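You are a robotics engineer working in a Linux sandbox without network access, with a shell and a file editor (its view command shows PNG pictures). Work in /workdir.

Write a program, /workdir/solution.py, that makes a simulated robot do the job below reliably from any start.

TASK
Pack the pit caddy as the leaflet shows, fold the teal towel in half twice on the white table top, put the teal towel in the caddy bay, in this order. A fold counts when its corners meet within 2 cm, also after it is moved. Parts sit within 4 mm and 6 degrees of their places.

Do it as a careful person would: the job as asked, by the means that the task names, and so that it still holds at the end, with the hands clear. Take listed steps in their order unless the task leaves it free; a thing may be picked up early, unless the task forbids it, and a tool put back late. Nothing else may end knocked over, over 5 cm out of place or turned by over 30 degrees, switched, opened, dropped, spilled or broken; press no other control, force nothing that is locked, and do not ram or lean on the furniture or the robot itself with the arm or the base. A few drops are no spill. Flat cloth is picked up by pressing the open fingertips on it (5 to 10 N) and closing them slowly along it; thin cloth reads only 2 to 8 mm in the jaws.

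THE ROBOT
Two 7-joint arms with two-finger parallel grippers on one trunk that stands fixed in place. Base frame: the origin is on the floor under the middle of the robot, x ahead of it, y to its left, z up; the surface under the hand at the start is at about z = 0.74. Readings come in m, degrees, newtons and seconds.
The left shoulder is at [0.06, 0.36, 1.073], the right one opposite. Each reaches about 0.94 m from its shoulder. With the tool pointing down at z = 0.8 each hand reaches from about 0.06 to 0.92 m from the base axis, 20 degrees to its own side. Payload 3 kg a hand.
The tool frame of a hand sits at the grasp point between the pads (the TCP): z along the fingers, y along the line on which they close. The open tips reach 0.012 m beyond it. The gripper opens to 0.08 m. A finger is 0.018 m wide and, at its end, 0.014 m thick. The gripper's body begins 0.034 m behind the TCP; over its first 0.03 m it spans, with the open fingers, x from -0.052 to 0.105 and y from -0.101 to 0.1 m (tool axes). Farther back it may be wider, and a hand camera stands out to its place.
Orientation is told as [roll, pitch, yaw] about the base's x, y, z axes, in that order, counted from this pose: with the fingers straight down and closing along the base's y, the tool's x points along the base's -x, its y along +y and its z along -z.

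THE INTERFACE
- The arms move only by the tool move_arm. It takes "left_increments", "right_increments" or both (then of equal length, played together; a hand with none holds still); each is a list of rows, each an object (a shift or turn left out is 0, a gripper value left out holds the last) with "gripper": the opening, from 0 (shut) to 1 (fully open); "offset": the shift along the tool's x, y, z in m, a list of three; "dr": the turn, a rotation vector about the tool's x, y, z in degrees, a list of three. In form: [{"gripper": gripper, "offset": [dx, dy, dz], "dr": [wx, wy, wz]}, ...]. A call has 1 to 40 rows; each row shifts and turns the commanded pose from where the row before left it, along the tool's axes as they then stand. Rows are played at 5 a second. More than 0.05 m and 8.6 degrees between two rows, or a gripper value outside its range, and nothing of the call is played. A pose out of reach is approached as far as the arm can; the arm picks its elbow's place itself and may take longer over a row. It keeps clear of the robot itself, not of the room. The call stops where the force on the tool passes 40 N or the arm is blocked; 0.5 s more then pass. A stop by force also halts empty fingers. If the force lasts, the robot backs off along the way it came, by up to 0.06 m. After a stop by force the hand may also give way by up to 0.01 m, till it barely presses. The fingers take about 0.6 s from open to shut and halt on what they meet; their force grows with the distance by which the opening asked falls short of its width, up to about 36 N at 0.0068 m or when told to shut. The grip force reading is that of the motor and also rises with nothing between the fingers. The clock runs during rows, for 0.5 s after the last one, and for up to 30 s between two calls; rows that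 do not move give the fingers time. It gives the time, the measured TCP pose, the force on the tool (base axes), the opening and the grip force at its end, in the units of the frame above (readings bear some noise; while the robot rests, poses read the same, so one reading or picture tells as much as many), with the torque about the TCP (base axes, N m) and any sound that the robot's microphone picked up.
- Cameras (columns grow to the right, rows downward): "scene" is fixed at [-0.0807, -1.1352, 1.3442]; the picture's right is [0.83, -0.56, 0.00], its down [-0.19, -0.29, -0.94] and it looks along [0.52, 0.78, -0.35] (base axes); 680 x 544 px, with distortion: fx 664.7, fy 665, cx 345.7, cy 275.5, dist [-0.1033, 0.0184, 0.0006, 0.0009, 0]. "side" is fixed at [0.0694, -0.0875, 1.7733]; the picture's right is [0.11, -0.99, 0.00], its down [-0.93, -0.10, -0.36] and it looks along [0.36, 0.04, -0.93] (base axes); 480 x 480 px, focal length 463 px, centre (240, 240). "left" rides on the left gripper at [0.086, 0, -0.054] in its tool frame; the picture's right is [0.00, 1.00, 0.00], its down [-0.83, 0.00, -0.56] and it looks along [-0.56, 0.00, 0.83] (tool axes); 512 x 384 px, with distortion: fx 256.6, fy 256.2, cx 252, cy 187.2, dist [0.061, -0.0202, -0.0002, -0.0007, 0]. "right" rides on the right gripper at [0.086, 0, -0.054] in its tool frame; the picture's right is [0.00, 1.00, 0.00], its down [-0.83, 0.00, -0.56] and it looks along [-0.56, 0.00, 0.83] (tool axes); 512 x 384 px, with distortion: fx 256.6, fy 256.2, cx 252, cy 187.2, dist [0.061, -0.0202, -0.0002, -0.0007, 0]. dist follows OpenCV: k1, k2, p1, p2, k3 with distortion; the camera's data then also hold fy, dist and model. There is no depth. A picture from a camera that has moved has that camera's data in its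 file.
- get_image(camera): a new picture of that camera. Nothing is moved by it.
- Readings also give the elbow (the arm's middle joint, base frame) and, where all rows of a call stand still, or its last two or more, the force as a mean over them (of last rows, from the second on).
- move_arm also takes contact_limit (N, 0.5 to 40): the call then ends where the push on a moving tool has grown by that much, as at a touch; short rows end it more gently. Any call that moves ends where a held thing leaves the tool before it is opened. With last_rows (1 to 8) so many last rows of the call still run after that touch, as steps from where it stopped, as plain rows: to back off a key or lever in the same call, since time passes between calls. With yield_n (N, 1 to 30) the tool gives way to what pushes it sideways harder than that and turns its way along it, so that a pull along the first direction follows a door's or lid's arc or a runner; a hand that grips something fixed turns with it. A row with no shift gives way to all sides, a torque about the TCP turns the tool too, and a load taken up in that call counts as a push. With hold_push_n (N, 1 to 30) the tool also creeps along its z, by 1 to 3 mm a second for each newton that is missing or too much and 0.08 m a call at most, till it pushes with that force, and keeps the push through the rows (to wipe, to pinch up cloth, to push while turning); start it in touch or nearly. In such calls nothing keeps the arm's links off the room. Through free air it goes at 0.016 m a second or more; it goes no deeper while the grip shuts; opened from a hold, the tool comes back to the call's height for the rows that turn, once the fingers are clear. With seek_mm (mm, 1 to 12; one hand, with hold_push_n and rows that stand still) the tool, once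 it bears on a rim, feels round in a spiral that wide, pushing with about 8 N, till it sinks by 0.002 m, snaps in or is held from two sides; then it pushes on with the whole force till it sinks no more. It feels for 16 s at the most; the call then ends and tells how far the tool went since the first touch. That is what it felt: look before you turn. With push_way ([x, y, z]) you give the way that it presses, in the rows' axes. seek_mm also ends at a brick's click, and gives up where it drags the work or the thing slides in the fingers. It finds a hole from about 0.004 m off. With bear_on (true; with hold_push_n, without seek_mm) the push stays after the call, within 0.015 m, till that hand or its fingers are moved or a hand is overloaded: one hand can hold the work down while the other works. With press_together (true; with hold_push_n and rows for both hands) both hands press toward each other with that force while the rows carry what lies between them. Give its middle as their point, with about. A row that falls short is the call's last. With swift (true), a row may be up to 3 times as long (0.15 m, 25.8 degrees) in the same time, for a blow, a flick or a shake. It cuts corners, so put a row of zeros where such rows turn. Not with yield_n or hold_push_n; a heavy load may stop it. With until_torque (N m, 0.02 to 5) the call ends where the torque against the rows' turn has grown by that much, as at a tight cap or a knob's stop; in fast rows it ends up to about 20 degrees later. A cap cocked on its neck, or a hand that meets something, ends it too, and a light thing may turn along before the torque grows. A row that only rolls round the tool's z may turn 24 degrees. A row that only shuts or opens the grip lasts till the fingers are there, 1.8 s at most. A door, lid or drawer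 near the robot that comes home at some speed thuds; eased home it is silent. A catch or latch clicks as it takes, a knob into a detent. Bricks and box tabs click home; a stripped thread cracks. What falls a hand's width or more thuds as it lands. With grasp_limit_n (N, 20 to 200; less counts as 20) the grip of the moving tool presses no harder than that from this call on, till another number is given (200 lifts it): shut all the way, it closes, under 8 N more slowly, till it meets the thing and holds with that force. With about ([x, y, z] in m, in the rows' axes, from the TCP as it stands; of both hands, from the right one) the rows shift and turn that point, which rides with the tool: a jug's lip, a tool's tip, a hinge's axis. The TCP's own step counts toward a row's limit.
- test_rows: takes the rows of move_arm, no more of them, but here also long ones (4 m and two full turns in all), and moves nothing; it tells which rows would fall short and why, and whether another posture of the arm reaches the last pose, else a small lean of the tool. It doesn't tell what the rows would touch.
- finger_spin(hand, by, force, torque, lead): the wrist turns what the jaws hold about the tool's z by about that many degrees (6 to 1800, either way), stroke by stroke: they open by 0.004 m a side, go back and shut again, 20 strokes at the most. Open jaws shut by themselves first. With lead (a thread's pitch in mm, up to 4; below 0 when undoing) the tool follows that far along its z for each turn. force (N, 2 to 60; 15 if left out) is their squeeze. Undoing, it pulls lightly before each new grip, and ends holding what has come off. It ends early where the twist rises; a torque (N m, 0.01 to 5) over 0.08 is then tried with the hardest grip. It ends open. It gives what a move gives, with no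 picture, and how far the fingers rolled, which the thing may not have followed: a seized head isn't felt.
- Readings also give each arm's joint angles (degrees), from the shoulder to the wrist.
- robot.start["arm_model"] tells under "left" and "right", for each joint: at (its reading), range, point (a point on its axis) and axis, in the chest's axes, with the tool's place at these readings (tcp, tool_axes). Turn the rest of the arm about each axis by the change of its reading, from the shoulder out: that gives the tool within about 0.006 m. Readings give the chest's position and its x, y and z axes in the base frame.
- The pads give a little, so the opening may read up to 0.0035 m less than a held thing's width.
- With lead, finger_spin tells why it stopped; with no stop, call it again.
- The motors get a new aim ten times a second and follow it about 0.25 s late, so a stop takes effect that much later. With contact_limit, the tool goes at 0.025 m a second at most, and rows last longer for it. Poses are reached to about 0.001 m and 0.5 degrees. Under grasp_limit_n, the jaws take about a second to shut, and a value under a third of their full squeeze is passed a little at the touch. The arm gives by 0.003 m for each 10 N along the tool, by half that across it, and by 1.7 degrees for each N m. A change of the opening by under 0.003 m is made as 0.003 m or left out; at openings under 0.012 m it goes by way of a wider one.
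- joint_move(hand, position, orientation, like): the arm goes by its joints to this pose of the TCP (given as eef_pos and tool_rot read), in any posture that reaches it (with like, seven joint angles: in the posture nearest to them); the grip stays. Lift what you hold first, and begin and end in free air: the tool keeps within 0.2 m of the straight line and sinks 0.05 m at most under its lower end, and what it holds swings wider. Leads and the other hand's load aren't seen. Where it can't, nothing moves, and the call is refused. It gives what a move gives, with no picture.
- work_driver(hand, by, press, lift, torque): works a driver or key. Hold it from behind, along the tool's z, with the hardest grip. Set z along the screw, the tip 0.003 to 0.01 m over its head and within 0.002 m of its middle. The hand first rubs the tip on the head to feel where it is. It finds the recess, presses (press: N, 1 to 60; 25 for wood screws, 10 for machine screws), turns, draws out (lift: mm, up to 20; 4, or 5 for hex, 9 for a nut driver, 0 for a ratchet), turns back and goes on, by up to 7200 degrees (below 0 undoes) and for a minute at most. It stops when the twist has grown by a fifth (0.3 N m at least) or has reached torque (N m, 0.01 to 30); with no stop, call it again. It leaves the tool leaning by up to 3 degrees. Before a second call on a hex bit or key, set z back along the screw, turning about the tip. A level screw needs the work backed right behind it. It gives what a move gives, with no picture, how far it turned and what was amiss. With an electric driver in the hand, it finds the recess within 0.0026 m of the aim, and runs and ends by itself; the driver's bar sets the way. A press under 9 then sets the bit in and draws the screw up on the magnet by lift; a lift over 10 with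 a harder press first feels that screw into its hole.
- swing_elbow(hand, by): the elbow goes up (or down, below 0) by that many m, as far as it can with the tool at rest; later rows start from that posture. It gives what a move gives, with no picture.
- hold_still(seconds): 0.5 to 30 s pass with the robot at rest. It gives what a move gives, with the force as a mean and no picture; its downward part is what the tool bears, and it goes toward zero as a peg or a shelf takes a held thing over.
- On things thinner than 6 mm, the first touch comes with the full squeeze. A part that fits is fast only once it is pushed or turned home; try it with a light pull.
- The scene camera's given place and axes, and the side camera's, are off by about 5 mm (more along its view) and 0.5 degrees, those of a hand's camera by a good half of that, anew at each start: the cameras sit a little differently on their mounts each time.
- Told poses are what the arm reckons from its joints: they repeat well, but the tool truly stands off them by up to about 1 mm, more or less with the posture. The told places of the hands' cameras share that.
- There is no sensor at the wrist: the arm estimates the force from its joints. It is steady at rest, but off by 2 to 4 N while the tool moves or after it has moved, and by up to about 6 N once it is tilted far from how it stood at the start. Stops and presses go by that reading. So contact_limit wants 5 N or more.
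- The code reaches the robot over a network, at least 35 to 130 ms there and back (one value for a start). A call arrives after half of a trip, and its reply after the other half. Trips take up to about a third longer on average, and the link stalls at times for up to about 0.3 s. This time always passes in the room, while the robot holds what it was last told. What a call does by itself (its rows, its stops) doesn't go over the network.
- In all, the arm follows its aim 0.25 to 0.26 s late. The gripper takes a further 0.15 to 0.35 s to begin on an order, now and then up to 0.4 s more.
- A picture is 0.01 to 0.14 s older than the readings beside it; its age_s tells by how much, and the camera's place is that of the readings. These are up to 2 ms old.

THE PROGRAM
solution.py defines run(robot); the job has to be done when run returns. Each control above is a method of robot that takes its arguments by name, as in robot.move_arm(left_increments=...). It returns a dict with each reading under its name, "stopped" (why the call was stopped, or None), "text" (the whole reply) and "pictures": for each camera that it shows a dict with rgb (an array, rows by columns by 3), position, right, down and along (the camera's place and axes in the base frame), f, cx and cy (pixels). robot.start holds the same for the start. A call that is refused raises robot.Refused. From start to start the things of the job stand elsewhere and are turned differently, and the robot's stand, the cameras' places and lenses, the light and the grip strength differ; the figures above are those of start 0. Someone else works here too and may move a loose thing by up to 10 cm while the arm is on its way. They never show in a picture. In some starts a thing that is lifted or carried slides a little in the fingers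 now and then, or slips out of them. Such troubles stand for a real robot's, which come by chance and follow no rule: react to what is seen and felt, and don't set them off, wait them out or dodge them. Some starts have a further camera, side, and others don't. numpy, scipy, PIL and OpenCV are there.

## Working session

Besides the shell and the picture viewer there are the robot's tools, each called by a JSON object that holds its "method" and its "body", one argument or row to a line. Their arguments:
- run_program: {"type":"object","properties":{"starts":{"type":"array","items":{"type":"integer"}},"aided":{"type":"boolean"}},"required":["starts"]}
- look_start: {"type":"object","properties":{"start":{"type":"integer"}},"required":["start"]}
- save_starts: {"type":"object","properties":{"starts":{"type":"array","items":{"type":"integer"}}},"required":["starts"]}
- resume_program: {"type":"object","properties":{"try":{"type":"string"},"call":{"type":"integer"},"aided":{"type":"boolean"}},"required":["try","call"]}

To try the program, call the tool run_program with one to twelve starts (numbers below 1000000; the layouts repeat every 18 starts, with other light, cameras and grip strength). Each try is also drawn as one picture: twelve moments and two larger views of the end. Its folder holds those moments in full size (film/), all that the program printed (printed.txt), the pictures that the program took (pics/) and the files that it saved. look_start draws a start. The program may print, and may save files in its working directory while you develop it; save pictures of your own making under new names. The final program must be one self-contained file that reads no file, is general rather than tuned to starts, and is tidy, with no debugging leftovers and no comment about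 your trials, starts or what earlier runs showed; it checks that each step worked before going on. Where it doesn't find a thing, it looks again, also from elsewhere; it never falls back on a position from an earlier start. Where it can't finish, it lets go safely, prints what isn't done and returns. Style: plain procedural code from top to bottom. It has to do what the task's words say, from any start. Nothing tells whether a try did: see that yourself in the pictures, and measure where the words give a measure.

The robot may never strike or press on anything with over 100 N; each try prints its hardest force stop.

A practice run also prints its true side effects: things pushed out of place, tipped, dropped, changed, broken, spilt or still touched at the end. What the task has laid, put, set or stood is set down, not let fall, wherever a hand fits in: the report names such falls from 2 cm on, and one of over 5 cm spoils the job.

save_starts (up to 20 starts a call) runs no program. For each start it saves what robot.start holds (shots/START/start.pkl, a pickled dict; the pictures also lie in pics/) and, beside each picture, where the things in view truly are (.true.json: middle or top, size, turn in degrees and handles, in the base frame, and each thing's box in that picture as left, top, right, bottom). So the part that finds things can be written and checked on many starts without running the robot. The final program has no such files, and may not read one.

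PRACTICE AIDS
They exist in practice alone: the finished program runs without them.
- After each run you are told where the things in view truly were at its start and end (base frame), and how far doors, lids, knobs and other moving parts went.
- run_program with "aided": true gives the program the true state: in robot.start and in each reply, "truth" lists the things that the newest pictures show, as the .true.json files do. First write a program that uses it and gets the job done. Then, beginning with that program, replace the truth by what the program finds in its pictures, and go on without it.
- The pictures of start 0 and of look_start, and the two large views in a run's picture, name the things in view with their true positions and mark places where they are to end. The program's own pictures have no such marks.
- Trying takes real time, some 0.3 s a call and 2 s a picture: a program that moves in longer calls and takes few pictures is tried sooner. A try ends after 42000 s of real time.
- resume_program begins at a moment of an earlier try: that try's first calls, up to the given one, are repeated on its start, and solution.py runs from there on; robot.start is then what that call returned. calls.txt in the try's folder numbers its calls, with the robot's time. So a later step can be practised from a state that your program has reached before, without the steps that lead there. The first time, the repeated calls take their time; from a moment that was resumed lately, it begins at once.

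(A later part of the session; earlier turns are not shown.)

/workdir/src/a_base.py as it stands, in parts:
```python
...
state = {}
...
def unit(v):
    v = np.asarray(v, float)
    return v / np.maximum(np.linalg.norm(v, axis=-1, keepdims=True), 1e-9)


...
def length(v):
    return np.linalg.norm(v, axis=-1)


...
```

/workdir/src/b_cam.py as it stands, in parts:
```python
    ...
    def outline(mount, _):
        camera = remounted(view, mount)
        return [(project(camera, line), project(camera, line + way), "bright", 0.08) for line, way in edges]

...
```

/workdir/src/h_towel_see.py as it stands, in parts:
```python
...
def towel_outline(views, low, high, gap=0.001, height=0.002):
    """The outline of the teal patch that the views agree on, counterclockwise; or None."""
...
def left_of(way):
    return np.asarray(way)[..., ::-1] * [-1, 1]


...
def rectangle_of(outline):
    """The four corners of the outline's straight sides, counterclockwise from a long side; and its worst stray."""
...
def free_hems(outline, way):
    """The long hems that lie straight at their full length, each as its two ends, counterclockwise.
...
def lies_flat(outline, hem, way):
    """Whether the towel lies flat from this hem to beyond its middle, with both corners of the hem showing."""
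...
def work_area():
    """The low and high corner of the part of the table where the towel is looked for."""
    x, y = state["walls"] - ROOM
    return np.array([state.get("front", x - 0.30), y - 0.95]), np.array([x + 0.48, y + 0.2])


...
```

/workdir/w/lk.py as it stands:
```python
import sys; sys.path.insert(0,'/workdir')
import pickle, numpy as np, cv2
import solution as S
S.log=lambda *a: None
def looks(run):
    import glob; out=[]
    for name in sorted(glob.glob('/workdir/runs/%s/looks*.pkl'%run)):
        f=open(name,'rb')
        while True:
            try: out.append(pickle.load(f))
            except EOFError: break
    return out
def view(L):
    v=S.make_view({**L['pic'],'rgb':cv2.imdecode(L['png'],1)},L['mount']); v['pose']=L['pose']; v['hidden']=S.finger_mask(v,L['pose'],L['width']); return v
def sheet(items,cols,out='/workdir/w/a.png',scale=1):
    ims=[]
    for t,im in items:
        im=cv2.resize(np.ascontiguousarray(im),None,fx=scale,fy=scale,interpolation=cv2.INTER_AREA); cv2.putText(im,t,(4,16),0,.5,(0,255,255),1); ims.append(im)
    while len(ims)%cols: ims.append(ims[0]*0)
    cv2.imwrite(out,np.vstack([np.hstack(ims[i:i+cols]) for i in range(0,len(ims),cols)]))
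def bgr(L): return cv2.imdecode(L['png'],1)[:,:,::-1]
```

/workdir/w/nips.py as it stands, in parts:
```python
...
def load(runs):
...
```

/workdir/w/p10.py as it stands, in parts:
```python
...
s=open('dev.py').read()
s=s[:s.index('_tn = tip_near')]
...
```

View /workdir/w/a.png

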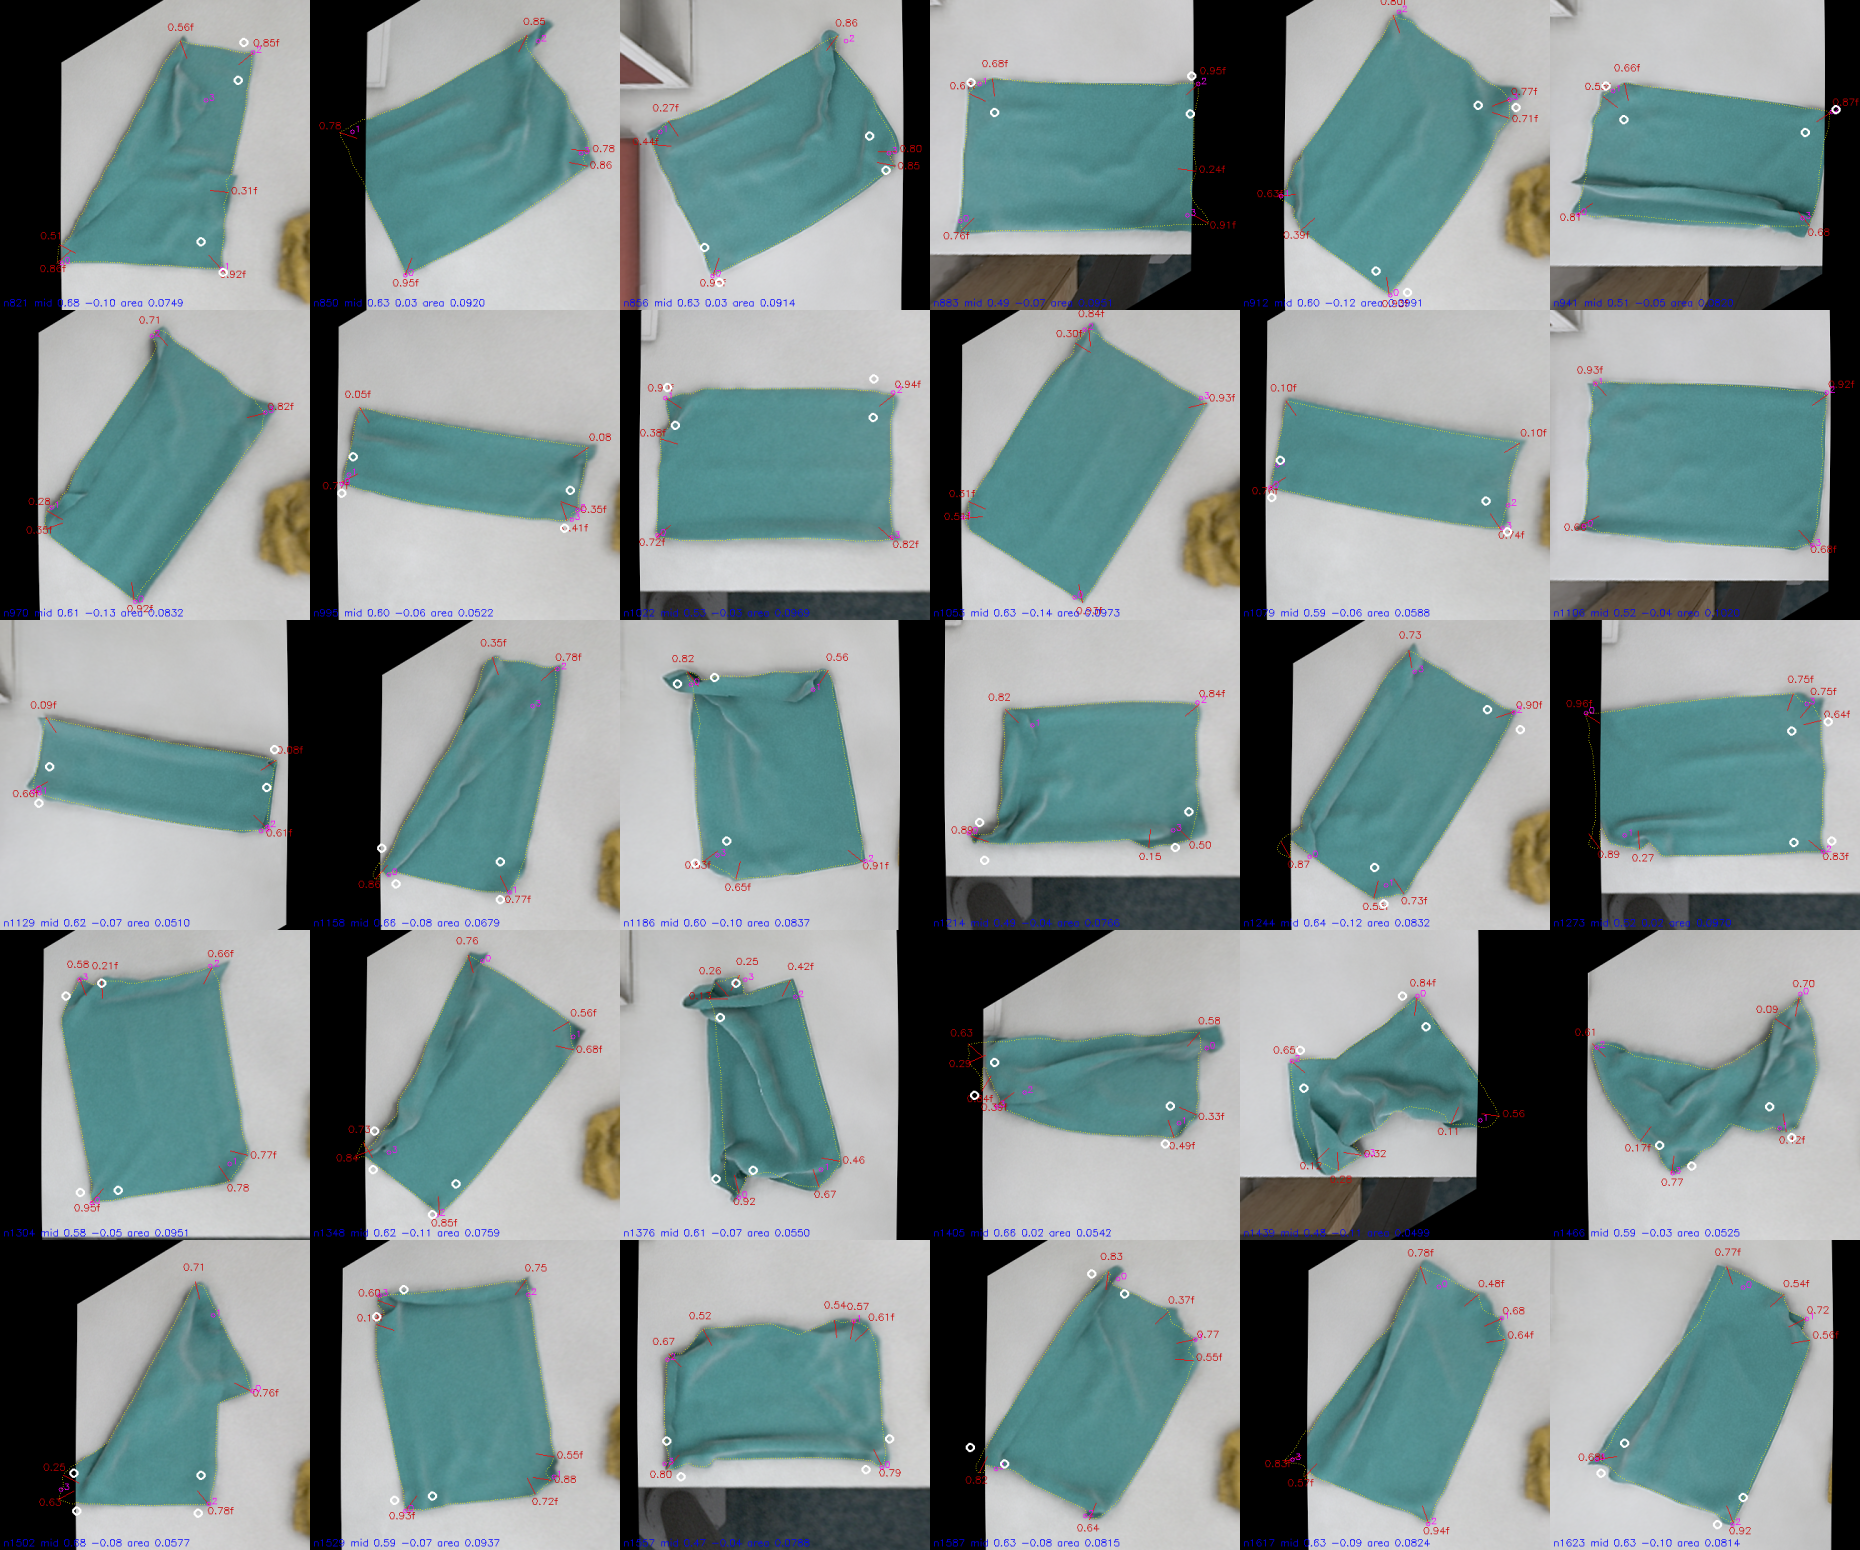

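```bash
cd /workdir; awk '$1>=560 && $1<=594' runs/103_start85/log.txt | grep -v "in_reach" | cut -c1-420; echo; awk '$1>=1340 && $1<=1352' runs/103_start85/log.txt | cut -c1-420; echo;  awk '$1>=1383 && $1<=1398' runs/103_start82/log.txt | cut -c1-330
```

```text
 561  870.0 TRUE [ 0.364 -0.079  0.741  0.364 -0.085  0.741  0.703 -0.284  0.741  0.703 -0.276  0.741] [0.006 0.393 0.008 0.392 0.396 0.389]
 561  870.0  rise_at -> 0.0085 
 561  870.0  shade_step -> 0.02025 
 561  870.0  shade_step -> 0.0237 
 561  870.0 neat_corner -> True 
 561  870.0  rise_at -> 0.0035 
 561  870.0  shade_step -> 0.01929 
 561  870.0  shade_step -> 0.01845 
 561  870.0 neat_corner -> True 
 561  870.0 RECT [394. 130. 396. 133.] 4.4 -> [[ 0.5982 -0.0719], [0.5068 0.862 ]]
 561  870.0 free_hems -> [] 
 561  870.0 > fold_across  [ 0.5982 -0.0719] [0.5068 0.862 ]
 564  873.5  SWING fold_across right [0.171, -0.342, 1.38] [0.171, -0.342, 1.38] [  -6.    6.   21.  147.   96.   25. -135.] [  -6.    6.   21.  147.   96.   25. -135.]
 565  874.4  edge_near view565l [ 0.5982 -0.0719] [0.5068 0.862 ] -> [ 0.5952 -0.077 ] 
 565  874.4  > take_ridge  left [ 0.5952 -0.077 ] [0.5068 0.862 ]
 567  876.6     move None [] [l, [ 0.5944 -0.0779  0.7585], [ 0.1 -0.4  2. ], 0.0451]
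 568  878.1     move None [] [l, [ 0.5948 -0.0784  0.7567], [-1.7  0.9  6.3], 0.0029, [0.25 0.01 0.01], [  -0.1  -14.9 -120.7]]
 569  882.8    nip  {left:[   0.5944   -0.0784    0.7539    0.      -15.     -120.4536]} -> True {left:0.0029,right:0.0451} 
 569  882.8   pinch_loop -> True 
 573  889.9   TEXT right hand out of reach, approached as far as the arm can: row 10 (row 10: joint 5, 6, 7 at its end (1 is at the shoulder); short by 0.007 m and 1.0 degrees)
 574  894.2   SWING mind_elbow right [0.2659, -0.4121, 1.321] [0.2659, -0.4121, 1.321] [ -34.   31.   59.  112.  161.  -33. -208.] [ -34.   31.   59.  112.  161.  -33. -208.]
 574  895.0  take_ridge -> True 
 574  895.0  RIDGE left True {left:0.0029,right:0.0036} {left:[   0.5932   -0.0777    0.9607    0.2     -13.     -120.7   ],right:[  0.5346  -0.1791   0.9391  -0.2    -24.2     59.5   ]}
 575  895.0    short: right hand would fall short: row 1, 2, 3, 4, 5, 6, 7, 8 (row 1: joint 6, 7 at its end (1 is at the shoulder); short by 0.05 m and 
 576  895.0    short: right hand would fall short: row 1, 2, 3, 4, 5, 6, 7, 8 (row 1: joint 6, 7 at its end (1 is at the shoulder); short by 0.043 m and
 577  895.0    short: left hand would fall short: row 4, 5 (row 4: the arm would meet the other arm; short by 0.012 m and 3.0 degrees; another posture o
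 578  895.0    short: right hand would fall short: row 1, 2, 3, 4, 5, 6, 7, 8 (row 1: joint 6, 7 at its end (1 is at the shoulder); short by 0.053 m and
 579  895.0    short: right hand would fall short: row 1, 2, 3, 4, 5, 6, 7, 8 (row 1: joint 6, 7 at its end (1 is at the shoulder); short by 0.054 m and
 580  895.0    short: right hand would fall short: row 1, 2, 3, 4, 5, 6, 7, 8 (row 1: joint 6, 7 at its end (1 is at the shoulder); short by 0.041 m and
 581  895.0    short: right hand would fall short: row 1, 2, 3, 4, 5, 6, 7, 8 (row 1: joint 6, 7 at its end (1 is at the shoulder); short by 0.047 m and
 582  895.0    short: right hand would fall short: row 1, 2, 3, 4, 5, 6, 7, 8 (row 1: joint 6, 7 at its end (1 is at the shoulder); short by 0.041 m and
 583  895.0    short: right hand would fall short: row 1, 2, 3, 4, 5, 6, 7, 8 (row 1: joint 6, 7 at its end (1 is at the shoulder); short by 0.047 m and
 584  895.0    short: left hand would fall short: row 4, 5 (row 4: the arm would meet the other arm; short by 0.025 m and 8.0 degrees; another posture o
 585  895.0    short: left hand would fall short: row 4 (row 4: the arm would meet the other arm; short by 0.011 m and 3.0 degrees; another posture of t
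 586  895.0    short: right hand would fall short: row 1, 2, 3, 4, 5, 6, 7, 8 (row 1: joint 6, 7 at its end (1 is at the shoulder); short by 0.038 m and
 587  895.0    short: left hand would fall short: row 3, 4, 5 (row 3: the arm would meet the other arm; short by 0.051 m and 19.0 degrees; another postu
 588  895.0    short: left hand would fall short: row 3, 4, 5 (row 3: the arm would meet the other arm; short by 0.05 m and 18.0 degrees; another postur
 589  895.0    short: left hand would fall short: row 4 (row 4: the arm would meet the other arm; short by 0.067 m and 34.0 degrees; another posture of 
 589  895.0  reach_lay -> None [0.5   0.866] [   0.59   -0.08    0.96    0.2   -13.   -120.7 ] [  0.53  -0.18   0.94  -0.2  -24.2   59.5 ] 
 589  895.0  > give_up 
 591  898.5   SWING mind_elbow right [0.329, -0.3961, 1.255] [0.3289, -0.397, 1.255] [ -20.   45.   45.  117.  129.  -16. -181.] [ -20.   45.   45.  117.  129.  -16. -181.]
 594  902.5   SWING mind_elbow right [0.3089, -0.417, 1.276] [0.3079, -0.406, 1.281] [ -28.   42.   55.  117.  135.  -23. -187.] [ -25.   40.   49.  115.  147.  -22. -198.]
 594  903.5  give_up -> None 
 594  903.5 fold_across -> True 

1340 2393.1 TRUE [ 0.496  0.111  0.741  0.496  0.094  0.756  0.564 -0.276  0.755  0.569 -0.278  0.747] [0.023 0.376 0.01  0.396 0.393 0.379]
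1340 2393.1  rise_at -> 0.006 
1340 2393.1  shade_step -> 0.03052 
1340 2393.1  shade_step -> 0.02626 
1340 2393.1 neat_corner -> True 
1340 2393.1  rise_at -> 0.01 
1340 2393.1  shade_step -> 0.02585 
1340 2393.1  shade_step -> 0.02543 
1340 2393.1 neat_corner -> True 
1340 2393.1 RECT [396. 134. 393. 138.] 10.3 -> [[ 0.4027 -0.1073], [-0.9861 -0.1659]]
1340 2393.1 free_hems -> [] 
1340 2393.1 > fold_across  [ 0.4027 -0.1073] [-0.9861 -0.1659]
1341 2393.1  in_reach -> True 
1344 2398.3  SWING fold_across left [0.354, 0.243, 1.154] [0.3531, 0.2409, 1.155] [  13.   64.   36.   58.   -3.   93. -131.] [  14.   63.   35.   58.   -2.   93. -131.]
1345 2400.1  edge_near view1345r [ 0.4027 -0.1073] [-0.9861 -0.1659] -> [ 0.4116 -0.1058] 
1345 2400.1  > take_ridge  right [ 0.4116 -0.1058] [-0.9861 -0.1659]
1347 2401.7     move None [] [r, [ 0.4131 -0.1064  0.7587], [ 1.  -0.4  1.1], 0.0451]
1348 2403.5     move None [] [r, [ 0.4119 -0.1062  0.7562], [0.2 2.  0.7], 0.0043, [-0.35 -0.18 -0.1 ], [  0.1 -14.6   9.6]]
1349 2413.2    nip  {right:[  0.4131  -0.1055   0.7539   0.     -15.       9.5511]} -> True {left:0.0451,right:0.0043} 
1349 2413.2   pinch_loop -> True 
1350 2413.2   TEXT right hand out of reach, approached as far as the arm can: row 3 (row 3: joint 3 at its end (1 is at the shoulder); short by 0.01 m and 2.0 degrees)
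1350 2414.4  take_ridge -> False 
1350 2414.4  RIDGE right False {left:0.0451,right:0.0043} {left:[   0.5777   -0.0783    0.8768    0.4     -40.     -170.8   ],right:[  0.4121  -0.1083   0.7797   0.     -11.1      9.5   ]}
1350 2414.4  > give_up 

1383 2564.6     move None [] [r, [ 0.4446 -0.1065  0.757 ], [-1.4  1.3  5.3], 0.0023, [-0.33  0.04  0.02], [ -0.1 -15.1  20.1]]
1384 2570.6    nip  {right:[  0.444   -0.1058   0.7539   0.     -15.      19.7272]} -> True {left:0.0449,right:0.0023} 
1388 2575.1     move None [] [r, [ 0.4479 -0.1049  0.7596], [-0.2  1.3  2.1], 0.0452]
1389 2576.7     move None [] [r, [ 0.4478 -0.1047  0.7567], [-0.5  1.6  5.5], 0.0033, [-0.2  -0.08  0.07], [  0.1 -15.1  19.6]]
1390 2581.3    nip  {right:[  0.4469  -0.1048   0.7539   0.     -15.      19.7272]} -> True {left:0.0449,right:0.0033} 
1390 2581.3   pinch_loop -> True 
1394 2589.3   set_jaws  left 0.08 -> 0.0799 
1397 2595.2   set_jaws  left 0.08 -> 0.0799 
1397 2595.2  take_ridge -> False 
1397 2595.2  RIDGE right False {left:0.0799,right:0.0033} {left:[   0.5419   -0.0708    0.7847   -0.2     -40.2    -160.    ],right:[ 0.4417 -0.1071  0.8473  0.1     3.1    19.7   ]}
1397 2595.2  > give_up 
```

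```bash
cd /workdir/w; cat t67.py; python3 t67.py 103 2>&1 | cut -c1-220
```

```text
from t59 import *
import sys
ims=[]
for e in fdata(sys.argv[1]):
    S.state.update(e['after'][0]['state']); w=e['w_after']; ta=e['tc_after']; tb=e['tc_before']; o=e['o_after']; wb=e['w_before']
    L=S.loop_of(o,w,*S.STRIP); cs,stray=S.rectangle_of(o); V=[view(x) for x in e['after']]; ahead=(tb[:,:2]-tb[:,:2].mean(0))@w; txt=''
    for k in np.argsort(cs@w)[:2]:
        ids=np.argsort(S.length(ta[:,:2]-cs[k]))[:2]; ids=ids[np.argsort(-ahead[ids])]; c=cs[k]; s=S.left_of(w)*np.sign(S.left_of(w)@(cs.mean(0)-c)); d=ta[ids,:2]-c
        q=(np.c_[tb[ids,2]-.74,d@w,d@s,ta[ids,2]-.74]*1000).round().astype(int); vs=sorted(V,key=lambda v:S.length(v['at'][:2]-c)); hb=(tb[ids[0],:2]-tb[ids[1],:2])@wb>0
        txt+=' | b%2d>%3d,%3d,%2d t%2d>%3d,%3d,%2d r%2d s%3d'%(*q.ravel(),1000*S.rise_at(vs[1],o,c),1000*max(S.shade_step(v,o,c) for v in V))
    print(e['run'][-2:],'%4d'%e['n'],'hb' if hb else 'ht','ok' if L else 'no',txt,'|',*(S.length(np.roll(cs,-1,0)-cs)*1000).round().astype(int),'%.0f'%(stray*1000))
70  651 ht ok  | b 4> 10,  0, 1 t36>  8, -1, 2 r 7 s 17 | b10>  6, -2, 1 t 2> 10,  4, 5 r 4 s 79 | 394 133 393 135 8
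70  701 ht ok  | b 8>  9,  4, 1 t16>  8, -1, 2 r 8 s 27 | b 1> 10,  1, 2 t27> 13,  7, 4 r 4 s 66 | 398 131 393 135 10
70  994 hb ok  | b30> 27,  9, 1 t 2>  9,  0, 1 r 8 s 88 | b 6> 27, -5, 8 t 4> 10,  2, 1 r 8 s 52 | 393 132 393 136 10
70 1078 hb no  | b 1> 46, -5, 6 t 1>  7, -3, 1 r 9 s 39 | b20> 42,  6, 1 t 1>  3, -1, 1 r 4 s 16 | 393 150 396 149 6
70 1128 ht no  | b 1> 19, -2, 8 t 1> 10,  7, 1 r 4 s 62 | b15>  6, 11, 1 t 1>  7,  1, 1 r10 s 36 | 396 131 392 130 11
70 1916 hb no  | b 1> 20,  8,10 t 2>  5, -4,12 r16 s 36 | b 1> 14, -6,16 t18> 23, 28,31 r 5 s260 | 386 131 398 134 12
70 2207 hb ok  | b 5> 36, -4, 5 t 1>  8,  1, 1 r14 s 35 | b 2>  8,  1, 1 t22> 17, 18,25 r 5 s198 | 386 129 399 146 9
70 2413 ht no  | b 1> 21, 17,24 t14> 33,  6,31 r13 s 79 | b 4>  7, -2, 8 t 1>  0,  8, 9 r11 s 25 | 390 133 390 134 15
80  724 hb no  | b 9> 44, -2, 1 t 2> 10, -2, 1 r 7 s 35 | b10> 48, 10, 1 t 1>  6,  2, 1 r11 s 31 | 393 154 390 147 7
80  779 ht no  | b16> 16,  9, 1 t 1> 14,  1, 1 r15 s 53 | b 9> 10, -4, 1 t 3>  8,  1, 1 r 3 s 36 | 393 137 391 135 12
80  903 ht ok  | b12> 20, 10, 1 t 1> 11,  1, 1 r14 s 45 | b12> 11, -2, 1 t 1>  7,  3, 1 r 3 s 36 | 393 136 395 134 9
81  514 ht ok  | b 8>  7,  1, 1 t 1>  7,  3, 3 r 6 s 40 | b 1>  4, -1, 1 t 2> -2, -2, 1 r 3 s 25 | 390 132 395 137 7
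82  715 ht ok  | b 1>  8,  1, 4 t 4>  5,  3, 8 r 3 s 32 | b 1>  6, -3, 7 t 3>  5, 16,11 r 4 s246 | 395 138 393 131 7
82  765 ht ok  | b 1>  7,  2, 6 t 6>  4,  2, 9 r 5 s 34 | b 1>  5, -2,11 t 5>  7, 22, 7 r 6 s207 | 392 137 396 130 5
82 1368 ht ok  | b25> 43, 35, 1 t26> 12,  1,22 r15 s 41 | b 1>  6, -1, 9 t 1>  3,  8, 8 r 4 s 61 | 395 134 393 136 8
82 2204 ht ok  | b 9> 13,  0, 1 t10> 10, -1,18 r 6 s 72 | b 1>  8, -5, 5 t 8>  7, 12,10 r 3 s170 | 392 128 388 134 10
82 2512 ht no  | b16> 14, 12, 1 t 1> 40,-18, 1 r 3 s170 | b 4>  4, -4, 3 t 1>  7, 23,15 r 5 s143 | 392 130 398 141 15
84  942 hb ok  | b10> 31, 20, 2 t10>  5,  0,15 r10 s 31 | b12>  9, -5, 1 t 1>  9,  5, 3 r 6 s 24 | 392 128 395 132 7
84 1233 hb no  | b 3> 32, 21, 8 t 4> 10, -2, 4 r12 s 46 | b 1>  9, -2, 7 t 1>  3, 12, 1 r 6 s 63 | 394 129 397 131 11
84 1419 ht ok  | b 5> 11, -3, 1 t22> 19, 15,20 r10 s 87 | b 1>  4,  1, 1 t 3>  1,  2, 8 r 6 s 38 | 393 131 397 133 9
84 1478 ht ok  | b 5>  8, -4, 1 t28> 16, 13,23 r10 s108 | b 5>  3,  3, 1 t 1>  2,  2,11 r 8 s 34 | 395 133 398 133 7
84 1600 ht ok  | b 1>  5,  2, 4 t 1>  8, 10,16 r12 s 31 | b16>  8,  2, 1 t 1>  2,  4, 5 r 3 s 38 | 396 134 397 133 6
85  560 ht ok  | b11>  8,  2, 1 t 5>  1, -2, 1 r 8 s 23 | b 1>  7,  0, 1 t 1>  2,  3, 1 r 3 s 19 | 394 130 396 133 4
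85  789 ht ok  | b 1>  5, -1, 6 t 1> 33,  8, 3 r 4 s 89 | b14> 20, 18, 1 t 2> -1,  8, 4 r11 s 53 | 392 134 390 134 10
85  963 ht no  | b 1>  6,  3,16 t 7> 41, 12,13 r 8 s112 | b 1>  7,  6, 9 t 1> 38, -6, 5 r10 s 73 | 392 146 396 150 9
85 1199 ht ok  | b 7>  6, 13, 1 t 1>  4,  2,17 r15 s 37 | b 7>  8, -5, 1 t 1>  4, 14, 4 r 6 s 82 | 398 126 398 133 7
85 1339 ht ok  | b 6>  9, -2, 1 t15> 12, 15,16 r 6 s 30 | b 1>  0, -1, 7 t10>  4,  2,15 r10 s 25 | 396 134 393 138 10
85 1580 hb ok  | b 2> 59,  0, 3 t 1>  7, -5, 1 r 7 s 34 | b 1>  5,  4, 7 t 4>  1,  2, 9 r11 s 38 | 391 134 390 129 9
85 1995 ht no  | b 1> 42, -4, 9 t17> 21, 23,14 r 5 s121 | b 3> 10, 13, 1 t 6>  3, -3, 5 r 9 s 23 | 401 127 400 150 26
85 2084 hb ok  | b 1> 16, 10, 7 t 1>  8, -1, 9 r15 s 30 | b 5>  0, -3, 3 t 4> -3,  3, 4 r 4 s 32 | 392 133 395 137 6
86  577 ht ok  | b 5> 10, -1, 3 t 1>  5,  0, 4 r 4 s 31 | b 6>  8, -5, 1 t 1>  2, -7, 2 r 3 s 23 | 389 135 386 131 6
```

```bash
cd /workdir; sed -n '355,420p' w/src_bak_101/i_towel.py; sed -n '158,205p' w/src_bak_101/j_fold.py; grep -n "^def tips_of" -A28 w/src_bak_101/h_towel_see.py; grep -n "STROKE" w/src_bak_101/*.py | head -3; cd w; python3 t67.py 101 2>&1 | cut -c1-220; python3 t67.py 102 2>&1 | cut -c1-220
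```

```text
        later = np.min([pair_effort(held + side * aside, held + side * aside + back) for side in (-1, 1)], axis=0)
    slack = (1 - share) * (14 if spacing > TOWEL_SHORT else 3)
    return [(cost + slack + 2 * max(load, 0.3), *rest) for (cost, *rest), load in zip(lays, later)]


def lay_flat(robot, hands, spacing, flaps, turn_over):
    """Lays the hanging towel out, at its full length if there is room, and if it can with the side up that is asked."""
    hang = np.interp(spacing, [0, 0.1, 0.24, 0.35], [0.42, 0.36, 0.36, 0.24 if abs(flaps) == 2 else 0.255])
    for shares in ((1.0, 0.85), (0.6,)):
        ways = reach_lay(robot, [lay for share in shares
                                 for lay in flat_lays(hands, spacing, -flaps if turn_over else flaps, hang, share)])
        if ways and not move(robot, ways, step=0.014):
            state["towel"] -= state["way"] * hang / 2
            return leave_cloth(robot, hands)
    give_up(robot)


def stroke(robot, hand, pose, outward):
    """Presses the shut fingertips on the cloth and opens them: one holds it down, the other skims outward over it."""
    side = float(np.sign(tool_axes(pose)[:2, 1] @ outward))
    pose = pose + [0, 0, 0, STROKE_ROLL * side, 0, 0]
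    if hop(robot, {hand: raised(pose, 0.16)}, opening=0) or go(robot, hand, raised(pose, 0.025), step=0.03):
        return False
    trust_readings(hand)
    go(robot, hand, raised(pose, 0.006), contact_limit=8)
    skim = [{"gripper": part, "offset": [0, side * 0.04 / 9, 0]} for part in np.linspace(0, 1, 10)[1:].tolist()]
    note(robot.move_arm(**{hand + "_increments": [{}] * 4 + skim + [{}]}, hold_push_n=5,
                        push_way=(-UP @ tool_axes(pose)).tolist()), exact=[hand])
    return not go(robot, hand, raised(state["aim"][hand], 0.16))


def smooth_corner(robot, tip, outward, reach=0.07):
    """Strokes a corner flat from so far inside it; False if no hand gets there."""
    plans, cloud = [], obstacles()
    for hand, askew, back, side, pitch in product(HANDS, (0, -30, 30), (0, 0.02), (-90, 90), (0, -8, 8)):
        way = direction(heading(outward) + askew)
        spot = tip - 0.01 * outward - (reach + back - 0.01) * way
        pose = raised(fingertips_down(spot, wrist_yaw(hand, spot, heading(way) + side)[0], pitch), ground_at(spot))
        poses = np.array([pose, pose + np.r_[0.04 * way, 0, 0, 0, 0]])
        load = effort({hand: poses})
        if load < 1.3 and can_nip(hand, pose):
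            cost = max(load, 0.5) + 0.4 * cramped(hand, spot) + 0.02 * abs(pitch) + 0.007 * abs(askew) + 12 * back
            plans.append((cost + 0.0005 * abs(pose[5] - state["aim"][hand][5]), hand, poses, way))
    for _, hand, (pose, end), way in sorted(plans, key=lambda plan: plan[0]):
        if free_hands([pose], cloud, 0, 0.004) and free_hands([end], cloud, 0.08, 0.004):
            make_way(robot, [hand])
            if in_reach(robot, {hand: [raised(pose, 0.16), raised(pose, 0.003), raised(end, 0.003)]}):
                return stroke(robot, hand, pose, way)
    return False
    return True


def smooth_towel(robot, outline, corners):
    """Strokes the corners of the spread towel flat for as long as that opens it further.

    Returns its outline and corners then, and whether some of it must be folded under, out of the fingers' reach.
    """
    tips, lacks = tips_of(outline)
    rough, missed = (lacks > 0.6 * NEAT_TIP) | ((tips - tips.mean(axis=0)) @ state["way"] > 0), 0
    while rough.any():
        area, sides = area_of(outline), unit(np.roll(tips, -1, axis=0) - tips)
        for k in sorted(np.flatnonzero(rough), key=lambda k: tips[k, 1]):
            missed += not smooth_corner(robot, tips[k], unit(sides[k - 1] - sides[k]), np.clip(2 * lacks[k] + 0.018, 0.07, 0.13))
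        outline, corners = see_towel(robot)
        tips, lacks = tips_of(outline)
        rough = (lacks > NEAT_TIP) & (area_of(outline) > area + 0.002)
    return outline, corners, np.sum(lacks > NEAT_TIP) > missed


def fold_towel(robot):
    """Spreads the towel till it lies flat and folds it twice, starting anew whenever a fold isn't neat."""
    while state["rounds"] < MOST_ROUNDS:
        state["rounds"] += 1
        outline, corners = see_towel(robot)
        strip = loop_of(outline, state["way"], *STRIP) if state["folds"] == 1 else None
        spread = tucked = False
        if area_of(outline) > FAIRLY_OPEN:
            outline, corners, tucked = smooth_towel(robot, outline, corners)
            spread = tips_of(outline)[1].max() < NEAT_TIP
        if not (strip and fold_across(robot, *strip) or spread and fold_along(robot, rectangle_of(outline)[0])):
            corners = [corner for hem in free_hems(outline, state["way"]) for corner in hem_corners(outline, hem)] + corners
            hands, spacing, flaps = lift_towel(robot, outline, corners)
            if hands:
                lay_flat(robot, hands, spacing, flaps, turn_over=tucked)
        if state["folds"] == 2:
            return
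    raise Unfinished("the towel could not be folded neatly")


# ---------------------------------------------------------------- putting the towel away

def see_packet(robot):
    """Looks straight down at the folded towel and the caddy; returns the towel's outline, or None."""
    stand_back(robot)
    x, y = state["towel"]
    for ahead in (0.055, 0.11):
        place = np.r_[max(x + ahead, 0.42), (2 * y + state["caddy"][1]) / 3, state["table"] + SAFE_HEIGHT]
132:def tips_of(outline):
133-    """Where the sides of the spread towel meet, counterclockwise from a long side, and how much cloth lacks at each."""
134-    corners, tips = rectangle_of(outline)[0], []
135-    for corner, *ends in zip(corners, np.roll(corners, 1, axis=0), np.roll(corners, -1, axis=0)):
136-        sides = unit(np.array(ends) - corner)
137-        spots = (outline - corner) @ np.linalg.pinv(sides)
138-        flanks = [spots[(np.abs(spots[:, 1 - k] - 0.045) < 0.02) & (spots[:, k] < 0.015), k] for k in (0, 1)]
139-        tips.append(corner + [np.median(flank.tolist() or 0) for flank in flanks] @ sides)
140-    tips = np.array(tips)
141-    short = np.tile([TOWEL_LONG, TOWEL_SHORT], 2) - 0.009 - length(np.roll(tips, -1, axis=0) - tips)
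142-    return tips, np.max([length(outline[:, None] - tips).min(axis=0), short, np.roll(short, 1)], axis=0)
143-
144-
145-def loop_of(outline, way, along, across, ragged):
146-    """The middle and the outward way of the folded side that led along this way; None unless the fold is neat.
147-
148-    Neat is a rectangle of about this size along that side and across it. If the corners of the
149-    layers don't meet, one layer stands out and the rectangle is too large or too ragged.
150-    """
151-    corners, stray = rectangle_of(outline)
152-    sides = np.roll(corners, -1, axis=0) - corners
153-    lead = (-left_of(unit(sides)) @ way).argmax()
154-    excess = length(np.roll(sides, -lead, axis=0)) - [along, across] * 2
155-    if stray > ragged or excess.max() > 0.010 or excess.min() < -0.021:
156-        return None
157-    outward = unit(-left_of(sides[lead] - sides[lead - 2]))
158-    return corners.mean(axis=0) + outward * ((corners[lead] + sides[lead] / 2 - corners.mean(axis=0)) @ outward), outward
159-
160-
w/src_bak_101/i_towel.py:8:STROKE_ROLL = 1.2
w/src_bak_101/i_towel.py:375:    pose = pose + [0, 0, 0, STROKE_ROLL * side, 0, 0]
62  924 hb ok  | b 7>  9, -3, 1 t 4>  4,  2, 9 r 7 s 20 | b10>  5, -1, 1 t 1>  1, -3, 1 r 7 s 26 | 394 134 393 136 5
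62 1530 hb ok  | b14>  7, -1, 1 t13>  4, -1,20 r19 s 22 | b 1>  4, -2, 6 t 6>  1,  3, 9 r 6 s 29 | 392 134 393 137 5
63  752 hb ok  | b 7> 40, -2, 1 t 1>  3,  2, 1 r 4 s 29 | b 7>  2,  1, 4 t 1>  0,  3, 6 r 6 s 26 | 393 132 392 134 5
63 1688 hb ok  | b 1>  3, -7, 5 t 8>  0,  2,11 r 9 s 42 | b 1> -5,  1, 2 t19>  4,  2,21 r 7 s 31 | 397 127 393 131 4
64  677 hb ok  | b 6> 75, 26, 1 t 1>  2, -1, 1 r 3 s 28 | b 1>  4, -2, 4 t 1> -3, -5, 5 r 3 s 30 | 389 141 386 133 7
64 1214 hb ok  | b14>  6, -6, 1 t 1>  4, -2, 3 r 3 s 21 | b 1>  5,  0, 1 t12>  7,  6,13 r 4 s 27 | 393 131 393 132 7
64 1474 hb ok  | b 1> 17,  6, 6 t 6>  6,  4,12 r 6 s 20 | b11>  2, -4, 1 t 1>  1, -5, 2 r 3 s 34 | 396 136 390 132 5
65  901 hb ok  | b 7> 11,  5, 1 t 3>  4,  1, 9 r11 s 25 | b10>  6, -2, 1 t 1>  4, -1, 2 r 3 s 36 | 396 131 395 133 5
65 1154 hb ok  | b 6>  4,  0, 1 t 5>  1,  3, 8 r 3 s 34 | b 1>  6, -5,10 t 4>  4, -5,14 r12 s 27 | 394 135 392 133 5
65 1496 hb ok  | b 4>  9,  5, 2 t12>  8,  2,19 r14 s 32 | b 7>  7, -4, 5 t 1> -1, -1, 1 r 4 s 28 | 394 135 395 133 4
66 1606 ht ok  | b 8>  7, -2, 1 t 1>  4,  0, 3 r 6 s 48 | b 7>  8,  0, 3 t 1>  0, -1, 3 r 3 s 26 | 393 128 395 130 5
67 1635 hb ok  | b11>  5,  1, 5 t12> 15, 13,23 r 9 s 98 | b 1> 12, 15,13 t 1>  0, -1,13 r12 s 28 | 393 133 396 129 7
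68  637 hb ok  | b13> 34,-10, 1 t 1> -4,  3, 1 r 6 s 34 | b 7> 38,  6, 1 t 7> -5, -4, 4 r 3 s 50 | 396 147 391 124 6
68  774 hb ok  | b 1> 10, -3, 2 t11>  4, -1,12 r 6 s 28 | b 9>  0, -3, 1 t15>  5, -3,20 r10 s 45 | 393 133 394 128 4
68 1021 hb ok  | b 3> 41, -2, 1 t 5>  2, -2, 4 r 4 s 27 | b12> 38, -1, 1 t13> -1, -1,10 r 5 s 30 | 393 135 396 133 2
69 1456 ht ok  | b 1>  6,  6, 6 t 5>  1, -1, 9 r13 s 30 | b 8>  4, -1, 7 t 2> -3,  5, 5 r 9 s 31 | 400 133 396 128 5
71  785 hb ok  | b 9> 10, -2, 1 t10>  4,  3,13 r13 s 35 | b 1>  2, -4, 5 t 1>  0, -4, 9 r 9 s 51 | 391 136 395 132 4
71 1355 hb no  | b 1> 25,  2, 7 t19>  4, 14, 8 r14 s 76 | b33> 10,  1,10 t21>  7,  1,22 r16 s 48 | 392 134 396 133 16
71 1413 ht ok  | b 1> 13,  1,12 t22>  7,  4,19 r12 s 50 | b 1>  0, -1, 6 t 1>  1,  7, 7 r 9 s 95 | 391 132 394 136 6
72  508 ht ok  | b16> 10, -4, 1 t 1>  5, 10, 1 r 3 s 44 | b 1>  9,  2, 2 t 8>  4,  1, 4 r 7 s 35 | 394 131 395 130 9
74  943 ht ok  | b 5>  4, -2, 1 t 2>  1,  1, 3 r 3 s 37 | b 1>  0, -8, 3 t 4> -2, -5, 3 r 3 s 23 | 386 132 389 134 6
74 1454 hb no  | b21> 22, 21, 1 t 1>  6, -1,11 r 9 s 40 | b13>  1, -7, 1 t12>  8,  6,18 r 7 s 34 | 389 133 396 136 11
74 1685 hb no  | b 1> 31,-11, 1 t 8> 10, -4,11 r 4 s 26 | b20> 22, 27, 1 t 1> 10, -1, 1 r 3 s 37 | 384 137 395 128 11
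75  538 ht ok  | b 1>  9,  2, 1 t 1>  3,  4, 1 r 3 s 22 | b 1>  7, -3, 4 t 1>  0,  6, 5 r 3 s 31 | 395 138 389 132 6
76  870 hb ok  | b10> 14, -1, 1 t18> 11,  6,27 r21 s 33 | b 1> 11,  0, 6 t 6>  5,  6,15 r16 s 41 | 390 137 396 136 8
77 1392 hb no  | b23> 26, 38, 1 t15> 18,  2,25 r26 s 35 | b 1>  0, -2, 5 t 8>  1, 11, 8 r 5 s 40 | 396 132 394 137 15
78  619 ht ok  | b17> 28, 15, 1 t 6>  4, -4, 8 r 4 s 33 | b 1> 10, -1, 6 t11>  3,  6,17 r11 s 28 | 386 134 392 132 6
```

```bash
cd /workdir/w; cat t59.py | head -40; cat > t70.py <<'EOF'
from lk import *
import sys,glob,re,os
from multiprocessing import Pool
def tips_of(outline):
    corners, tips = S.rectangle_of(outline)[0], []
    for corner, *ends in zip(corners, np.roll(corners, 1, axis=0), np.roll(corners, -1, axis=0)):
        sides = S.unit(np.array(ends) - corner)
        spots = (outline - corner) @ np.linalg.pinv(sides)
        flanks = [spots[(np.abs(spots[:, 1 - k] - 0.045) < 0.02) & (spots[:, k] < 0.015), k] for k in (0, 1)]
        tips.append(corner + [np.median(flank.tolist() or 0) for flank in flanks] @ sides)
    tips = np.array(tips)
    short = np.tile([S.TOWEL_LONG, S.TOWEL_SHORT], 2) - 0.009 - S.length(np.roll(tips, -1, axis=0) - tips)
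    return tips, np.max([S.length(outline[:, None] - tips).min(axis=0), short, np.roll(short, 1)], axis=0)
def do(run):
    L=[l for l in looks(run) if l['by'] in('see_towel','<listcomp>') and 'towel' in l['state'] and 'room' in l['state']]
    log=open('/workdir/runs/%s/log.txt'%run).read().splitlines()
    ev=[(int(l.split()[0]),l.split()[2:4]) for l in log if re.match(r' *\d+ +\d+\.\d ',l) and len(l.split())>3]
    out=[];prev=0
    for a,b in zip(L,L[1:]):
        if not(a['hand']=='left' and b['hand']=='right' and b['n']==a['n']+1): continue
        S.state.update(a['state']); V=[view(a),view(b)]; o=S.towel_outline(V,*S.work_area())
        if o is None: continue
        what=[e for n,e in ev if prev<=n<a['n']]; prev=b['n']
        kind='S' if any(e[0]=='smooth_corner' for e in what) else 'F' if any('fold_along' in e or 'fold_across' in e for e in what) and a['state']['folds'] else 'L' if any('lift_towel' in e for e in what) else 'again'
        t=[t for t in (b['truth'] or []) if 'towel' in t['name']]
        e=dict(run=run,n=a['n'],kind=kind,o=o,way=a['state']['way'],tc=np.array(t[0]['own_corners']) if t else None)
        if kind=='again' and out: e['kind']=out[-1]['kind']; out[-1]=e
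        else: out.append(e)
    return out
def data(r):
    f='/workdir/w/see_%s.pkl'%r
    if not os.path.exists(f):
        with Pool(6) as p: pickle.dump(p.map(do,sorted(os.path.basename(d) for d in glob.glob('/workdir/runs/%s_*'%r))),open(f,'wb'))
    return pickle.load(open(f,'rb'))
def why(e):
    o,way=e['o'],e['way']; hems=sorted(S.free_hems(o,way),key=lambda h:h.sum(0)@way)
    if not hems: return '-'
    if any(S.lies_flat(o,h,way) for h in hems): return 'OK'
    hem=hems[0]; ahead=S.unit(hem[1]-hem[0]); along,depth=(o-hem.mean(0))@ahead,(o-hem[0])@S.left_of(ahead)
    fl=np.abs(along[(depth>.02)&(depth<S.TOWEL_SHORT/2+.025)])-S.length(hem[1]-hem[0])/2; tucked=S.TOWEL_SHORT-np.median(depth[depth>.16])
    return 'f'*int(np.abs(fl).max()>=.015)+'c'*int(S.length(o[:,None]-hem).min(0).max()>=.015)+'t'*int(tucked>=(.068 if S.left_of(ahead)@way>.7 else .008))
if __name__=='__main__':
    for r in sys.argv[1:]:
        for R in data(r):
            if R: print(R[0]['run'],''.join({'S':'>','L':' ','F':' F:','again':' '}[e['kind']]+why(e) for e in R))
EOF
nproc; time python3 t70.py 101 103
```

```text
from lk import *
import glob,os
def fdata(prefix):
    name='/workdir/w/fd_%s.pkl'%prefix
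    if os.path.exists(name): return pickle.load(open(name,'rb'))
    out=[]
    for d in sorted(glob.glob('/workdir/runs/%s_*'%prefix)):
        run=d.split('/')[-1]; Ls=[L for L in looks(run) if L['by']=='see_towel']; Ls.sort(key=lambda L:L['n']); pairs=list(zip(Ls[::2],Ls[1::2]))
        if not os.path.exists(d+'/state.pkl'): continue
        S.state.update(pickle.load(open(d+'/state.pkl','rb')))
        last={}
        for p in pairs: last[p[0]['state']['rounds']]=p
        for r,p in last.items():
            q=last.get(r-1)
            if q and p[0]['state']['folds']==1 and q[0]['state']['folds']==0:
                e=dict(run=run,n=p[0]['n'],after=p,before=q)
                for k in('before','after'):
                    S.state.update(e[k][0]['state']); e['o_'+k]=S.towel_outline([view(L) for L in e[k]],*S.work_area())
                    e['tc_'+k]=np.array([t for t in e[k][1]['truth'] if 'towel' in t['name']][0]['own_corners']); e['w_'+k]=S.state['way']
                out.append(e)
    pickle.dump(out,open(name,'wb')); return out
if __name__=='__main__':
  rows=[]
  for p in('096','097','101','102'):
    for e in fdata(p):
        S.state.update(e['after'][0]['state']); w=e['w_after']; wb=e['w_before'] if e['w_before'] is not None else np.zeros(2); tb,ta=e['tc_before'],e['tc_after']
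        ok=S.loop_of(e['o_after'],w,*S.STRIP) is not None
        hems=S.free_hems(e['o_before'],wb); flat=any(S.lies_flat(e['o_before'],h,wb) for h in hems)
        cs,_=S.rectangle_of(e['o_after']); dev=S.length(ta[:,None,:2]-cs).min(1)*1000
        ahead=(tb[:,:2]-tb[:,:2].mean(0))@w>0
        rows.append((flat,ok,bool(w@wb>0),e['run'][-2:],e['n'],'bottom',dev[ahead].round().astype(int),'top',dev[~ahead].round().astype(int),'ztop',((ta[~ahead,2]-.74)*1000).round().astype(int)))
  for r in sorted(rows,key=lambda r:r[:3]):
    if r[1] or r[0]: print('flat' if r[0] else '----','ok' if r[1] else 'no','held=bottom' if r[2] else 'held=top   ',*r[3:])
2Traceback (most recent call last):
  File "/workdir/w/t70.py", line 45, in <module>
    if R: print(R[0]['run'],''.join({'S':'>','L':' ','F':' F:','again':' '}[e['kind']]+why(e) for e in R))
                ~^^^
KeyError: 0

real	0m0.379s
user	0m0.509s
sys	0m0.060s
```

```bash
cd /workdir/w; sed -i 's/see_%s.pkl/sees_%s.pkl/; s/Pool(6)/Pool(2)/' t70.py; time python3 t70.py 101 103
```

```text
101_start62  - - - t>t F:- - - - - OK>OK>OK c>OK>OK>OK OK>OK OK>OK OK>OK F:->- - - - - ->- OK>OK>OK f>c c>OK c>OK OK>OK
101_start63  - - ->- ->- - - ->t OK>OK F:- - - t>t ->- OK>OK ->OK>OK OK>OK OK>OK OK>OK OK>OK t OK>OK OK>OK F:-
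101_start64  - - - ->- - - - t>t F:- c>OK OK>OK OK>OK OK>OK OK>OK c>OK OK>OK F:- - - ->t>t OK>OK F:- -
101_start65  - - - - - ->- c>OK OK>OK OK>OK F:->- - - - OK>OK F:->- - - - - fc>f OK>OK F:- F:- -
101_start66  - - - - - - - - ->- ->OK>OK OK>OK OK>OK OK>OK ct ->- c>OK>OK OK>OK>OK OK>OK OK>OK F:-
101_start67  - - - - ft OK>OK>OK c>c OK>OK ->ct>OK OK>OK OK>OK>OK OK>OK c>OK>OK OK>OK t ->OK ct OK>OK>OK c>OK F:->- - - - - -
101_start68  - - - OK>OK OK>OK F:- - OK>OK F:- - - OK>OK OK>OK F:->- - f>f>f OK>OK OK>OK OK>OK OK>OK OK>OK OK>OK>OK c>c>c
101_start69  - - - - - - - - OK>OK OK>OK ft c>OK OK>OK OK>OK OK>OK>OK>OK t c>OK OK>OK OK>OK F:- F:- - ->f>f OK>OK fc>fc ->->-
103_start70  - - - - - - - t OK F:- OK F:- F:- - f fc c c c OK F:- f OK F:- OK F:- fct - - c c - fct - - - - - - - - - - - - - - - OK c OK F:- - - c c c fc c OK OK F:- - - ct c c OK F:- -
103_start80  - - - - fc OK OK OK F:- OK F:- - ft OK F:-
103_start81  - - - c OK F:-
103_start82  - - - - - - - - - - t OK F:- OK F:- - - - - - c c c c fc - c c c fc c c OK F:- - - - - - - - - - - - - - - - - - - - - - - - OK F:- - - - - - OK OK c OK F:-
103_start84  - - - - - - - - fc OK F:- F:- - - - fc fc OK F:- - - - - OK F:- OK F:- - ft OK F:-
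103_start85  - - - - OK F:- - - - c OK F:- - - c c OK F:- - - - - - - OK F:- - c c OK F:- - - - - - OK F:- F:- - - - - - - - - - c OK F:- - OK F:-
103_start86  - - - - - OK F:-
real	1m45.676s
user	3m17.513s
sys	0m9.613s
```

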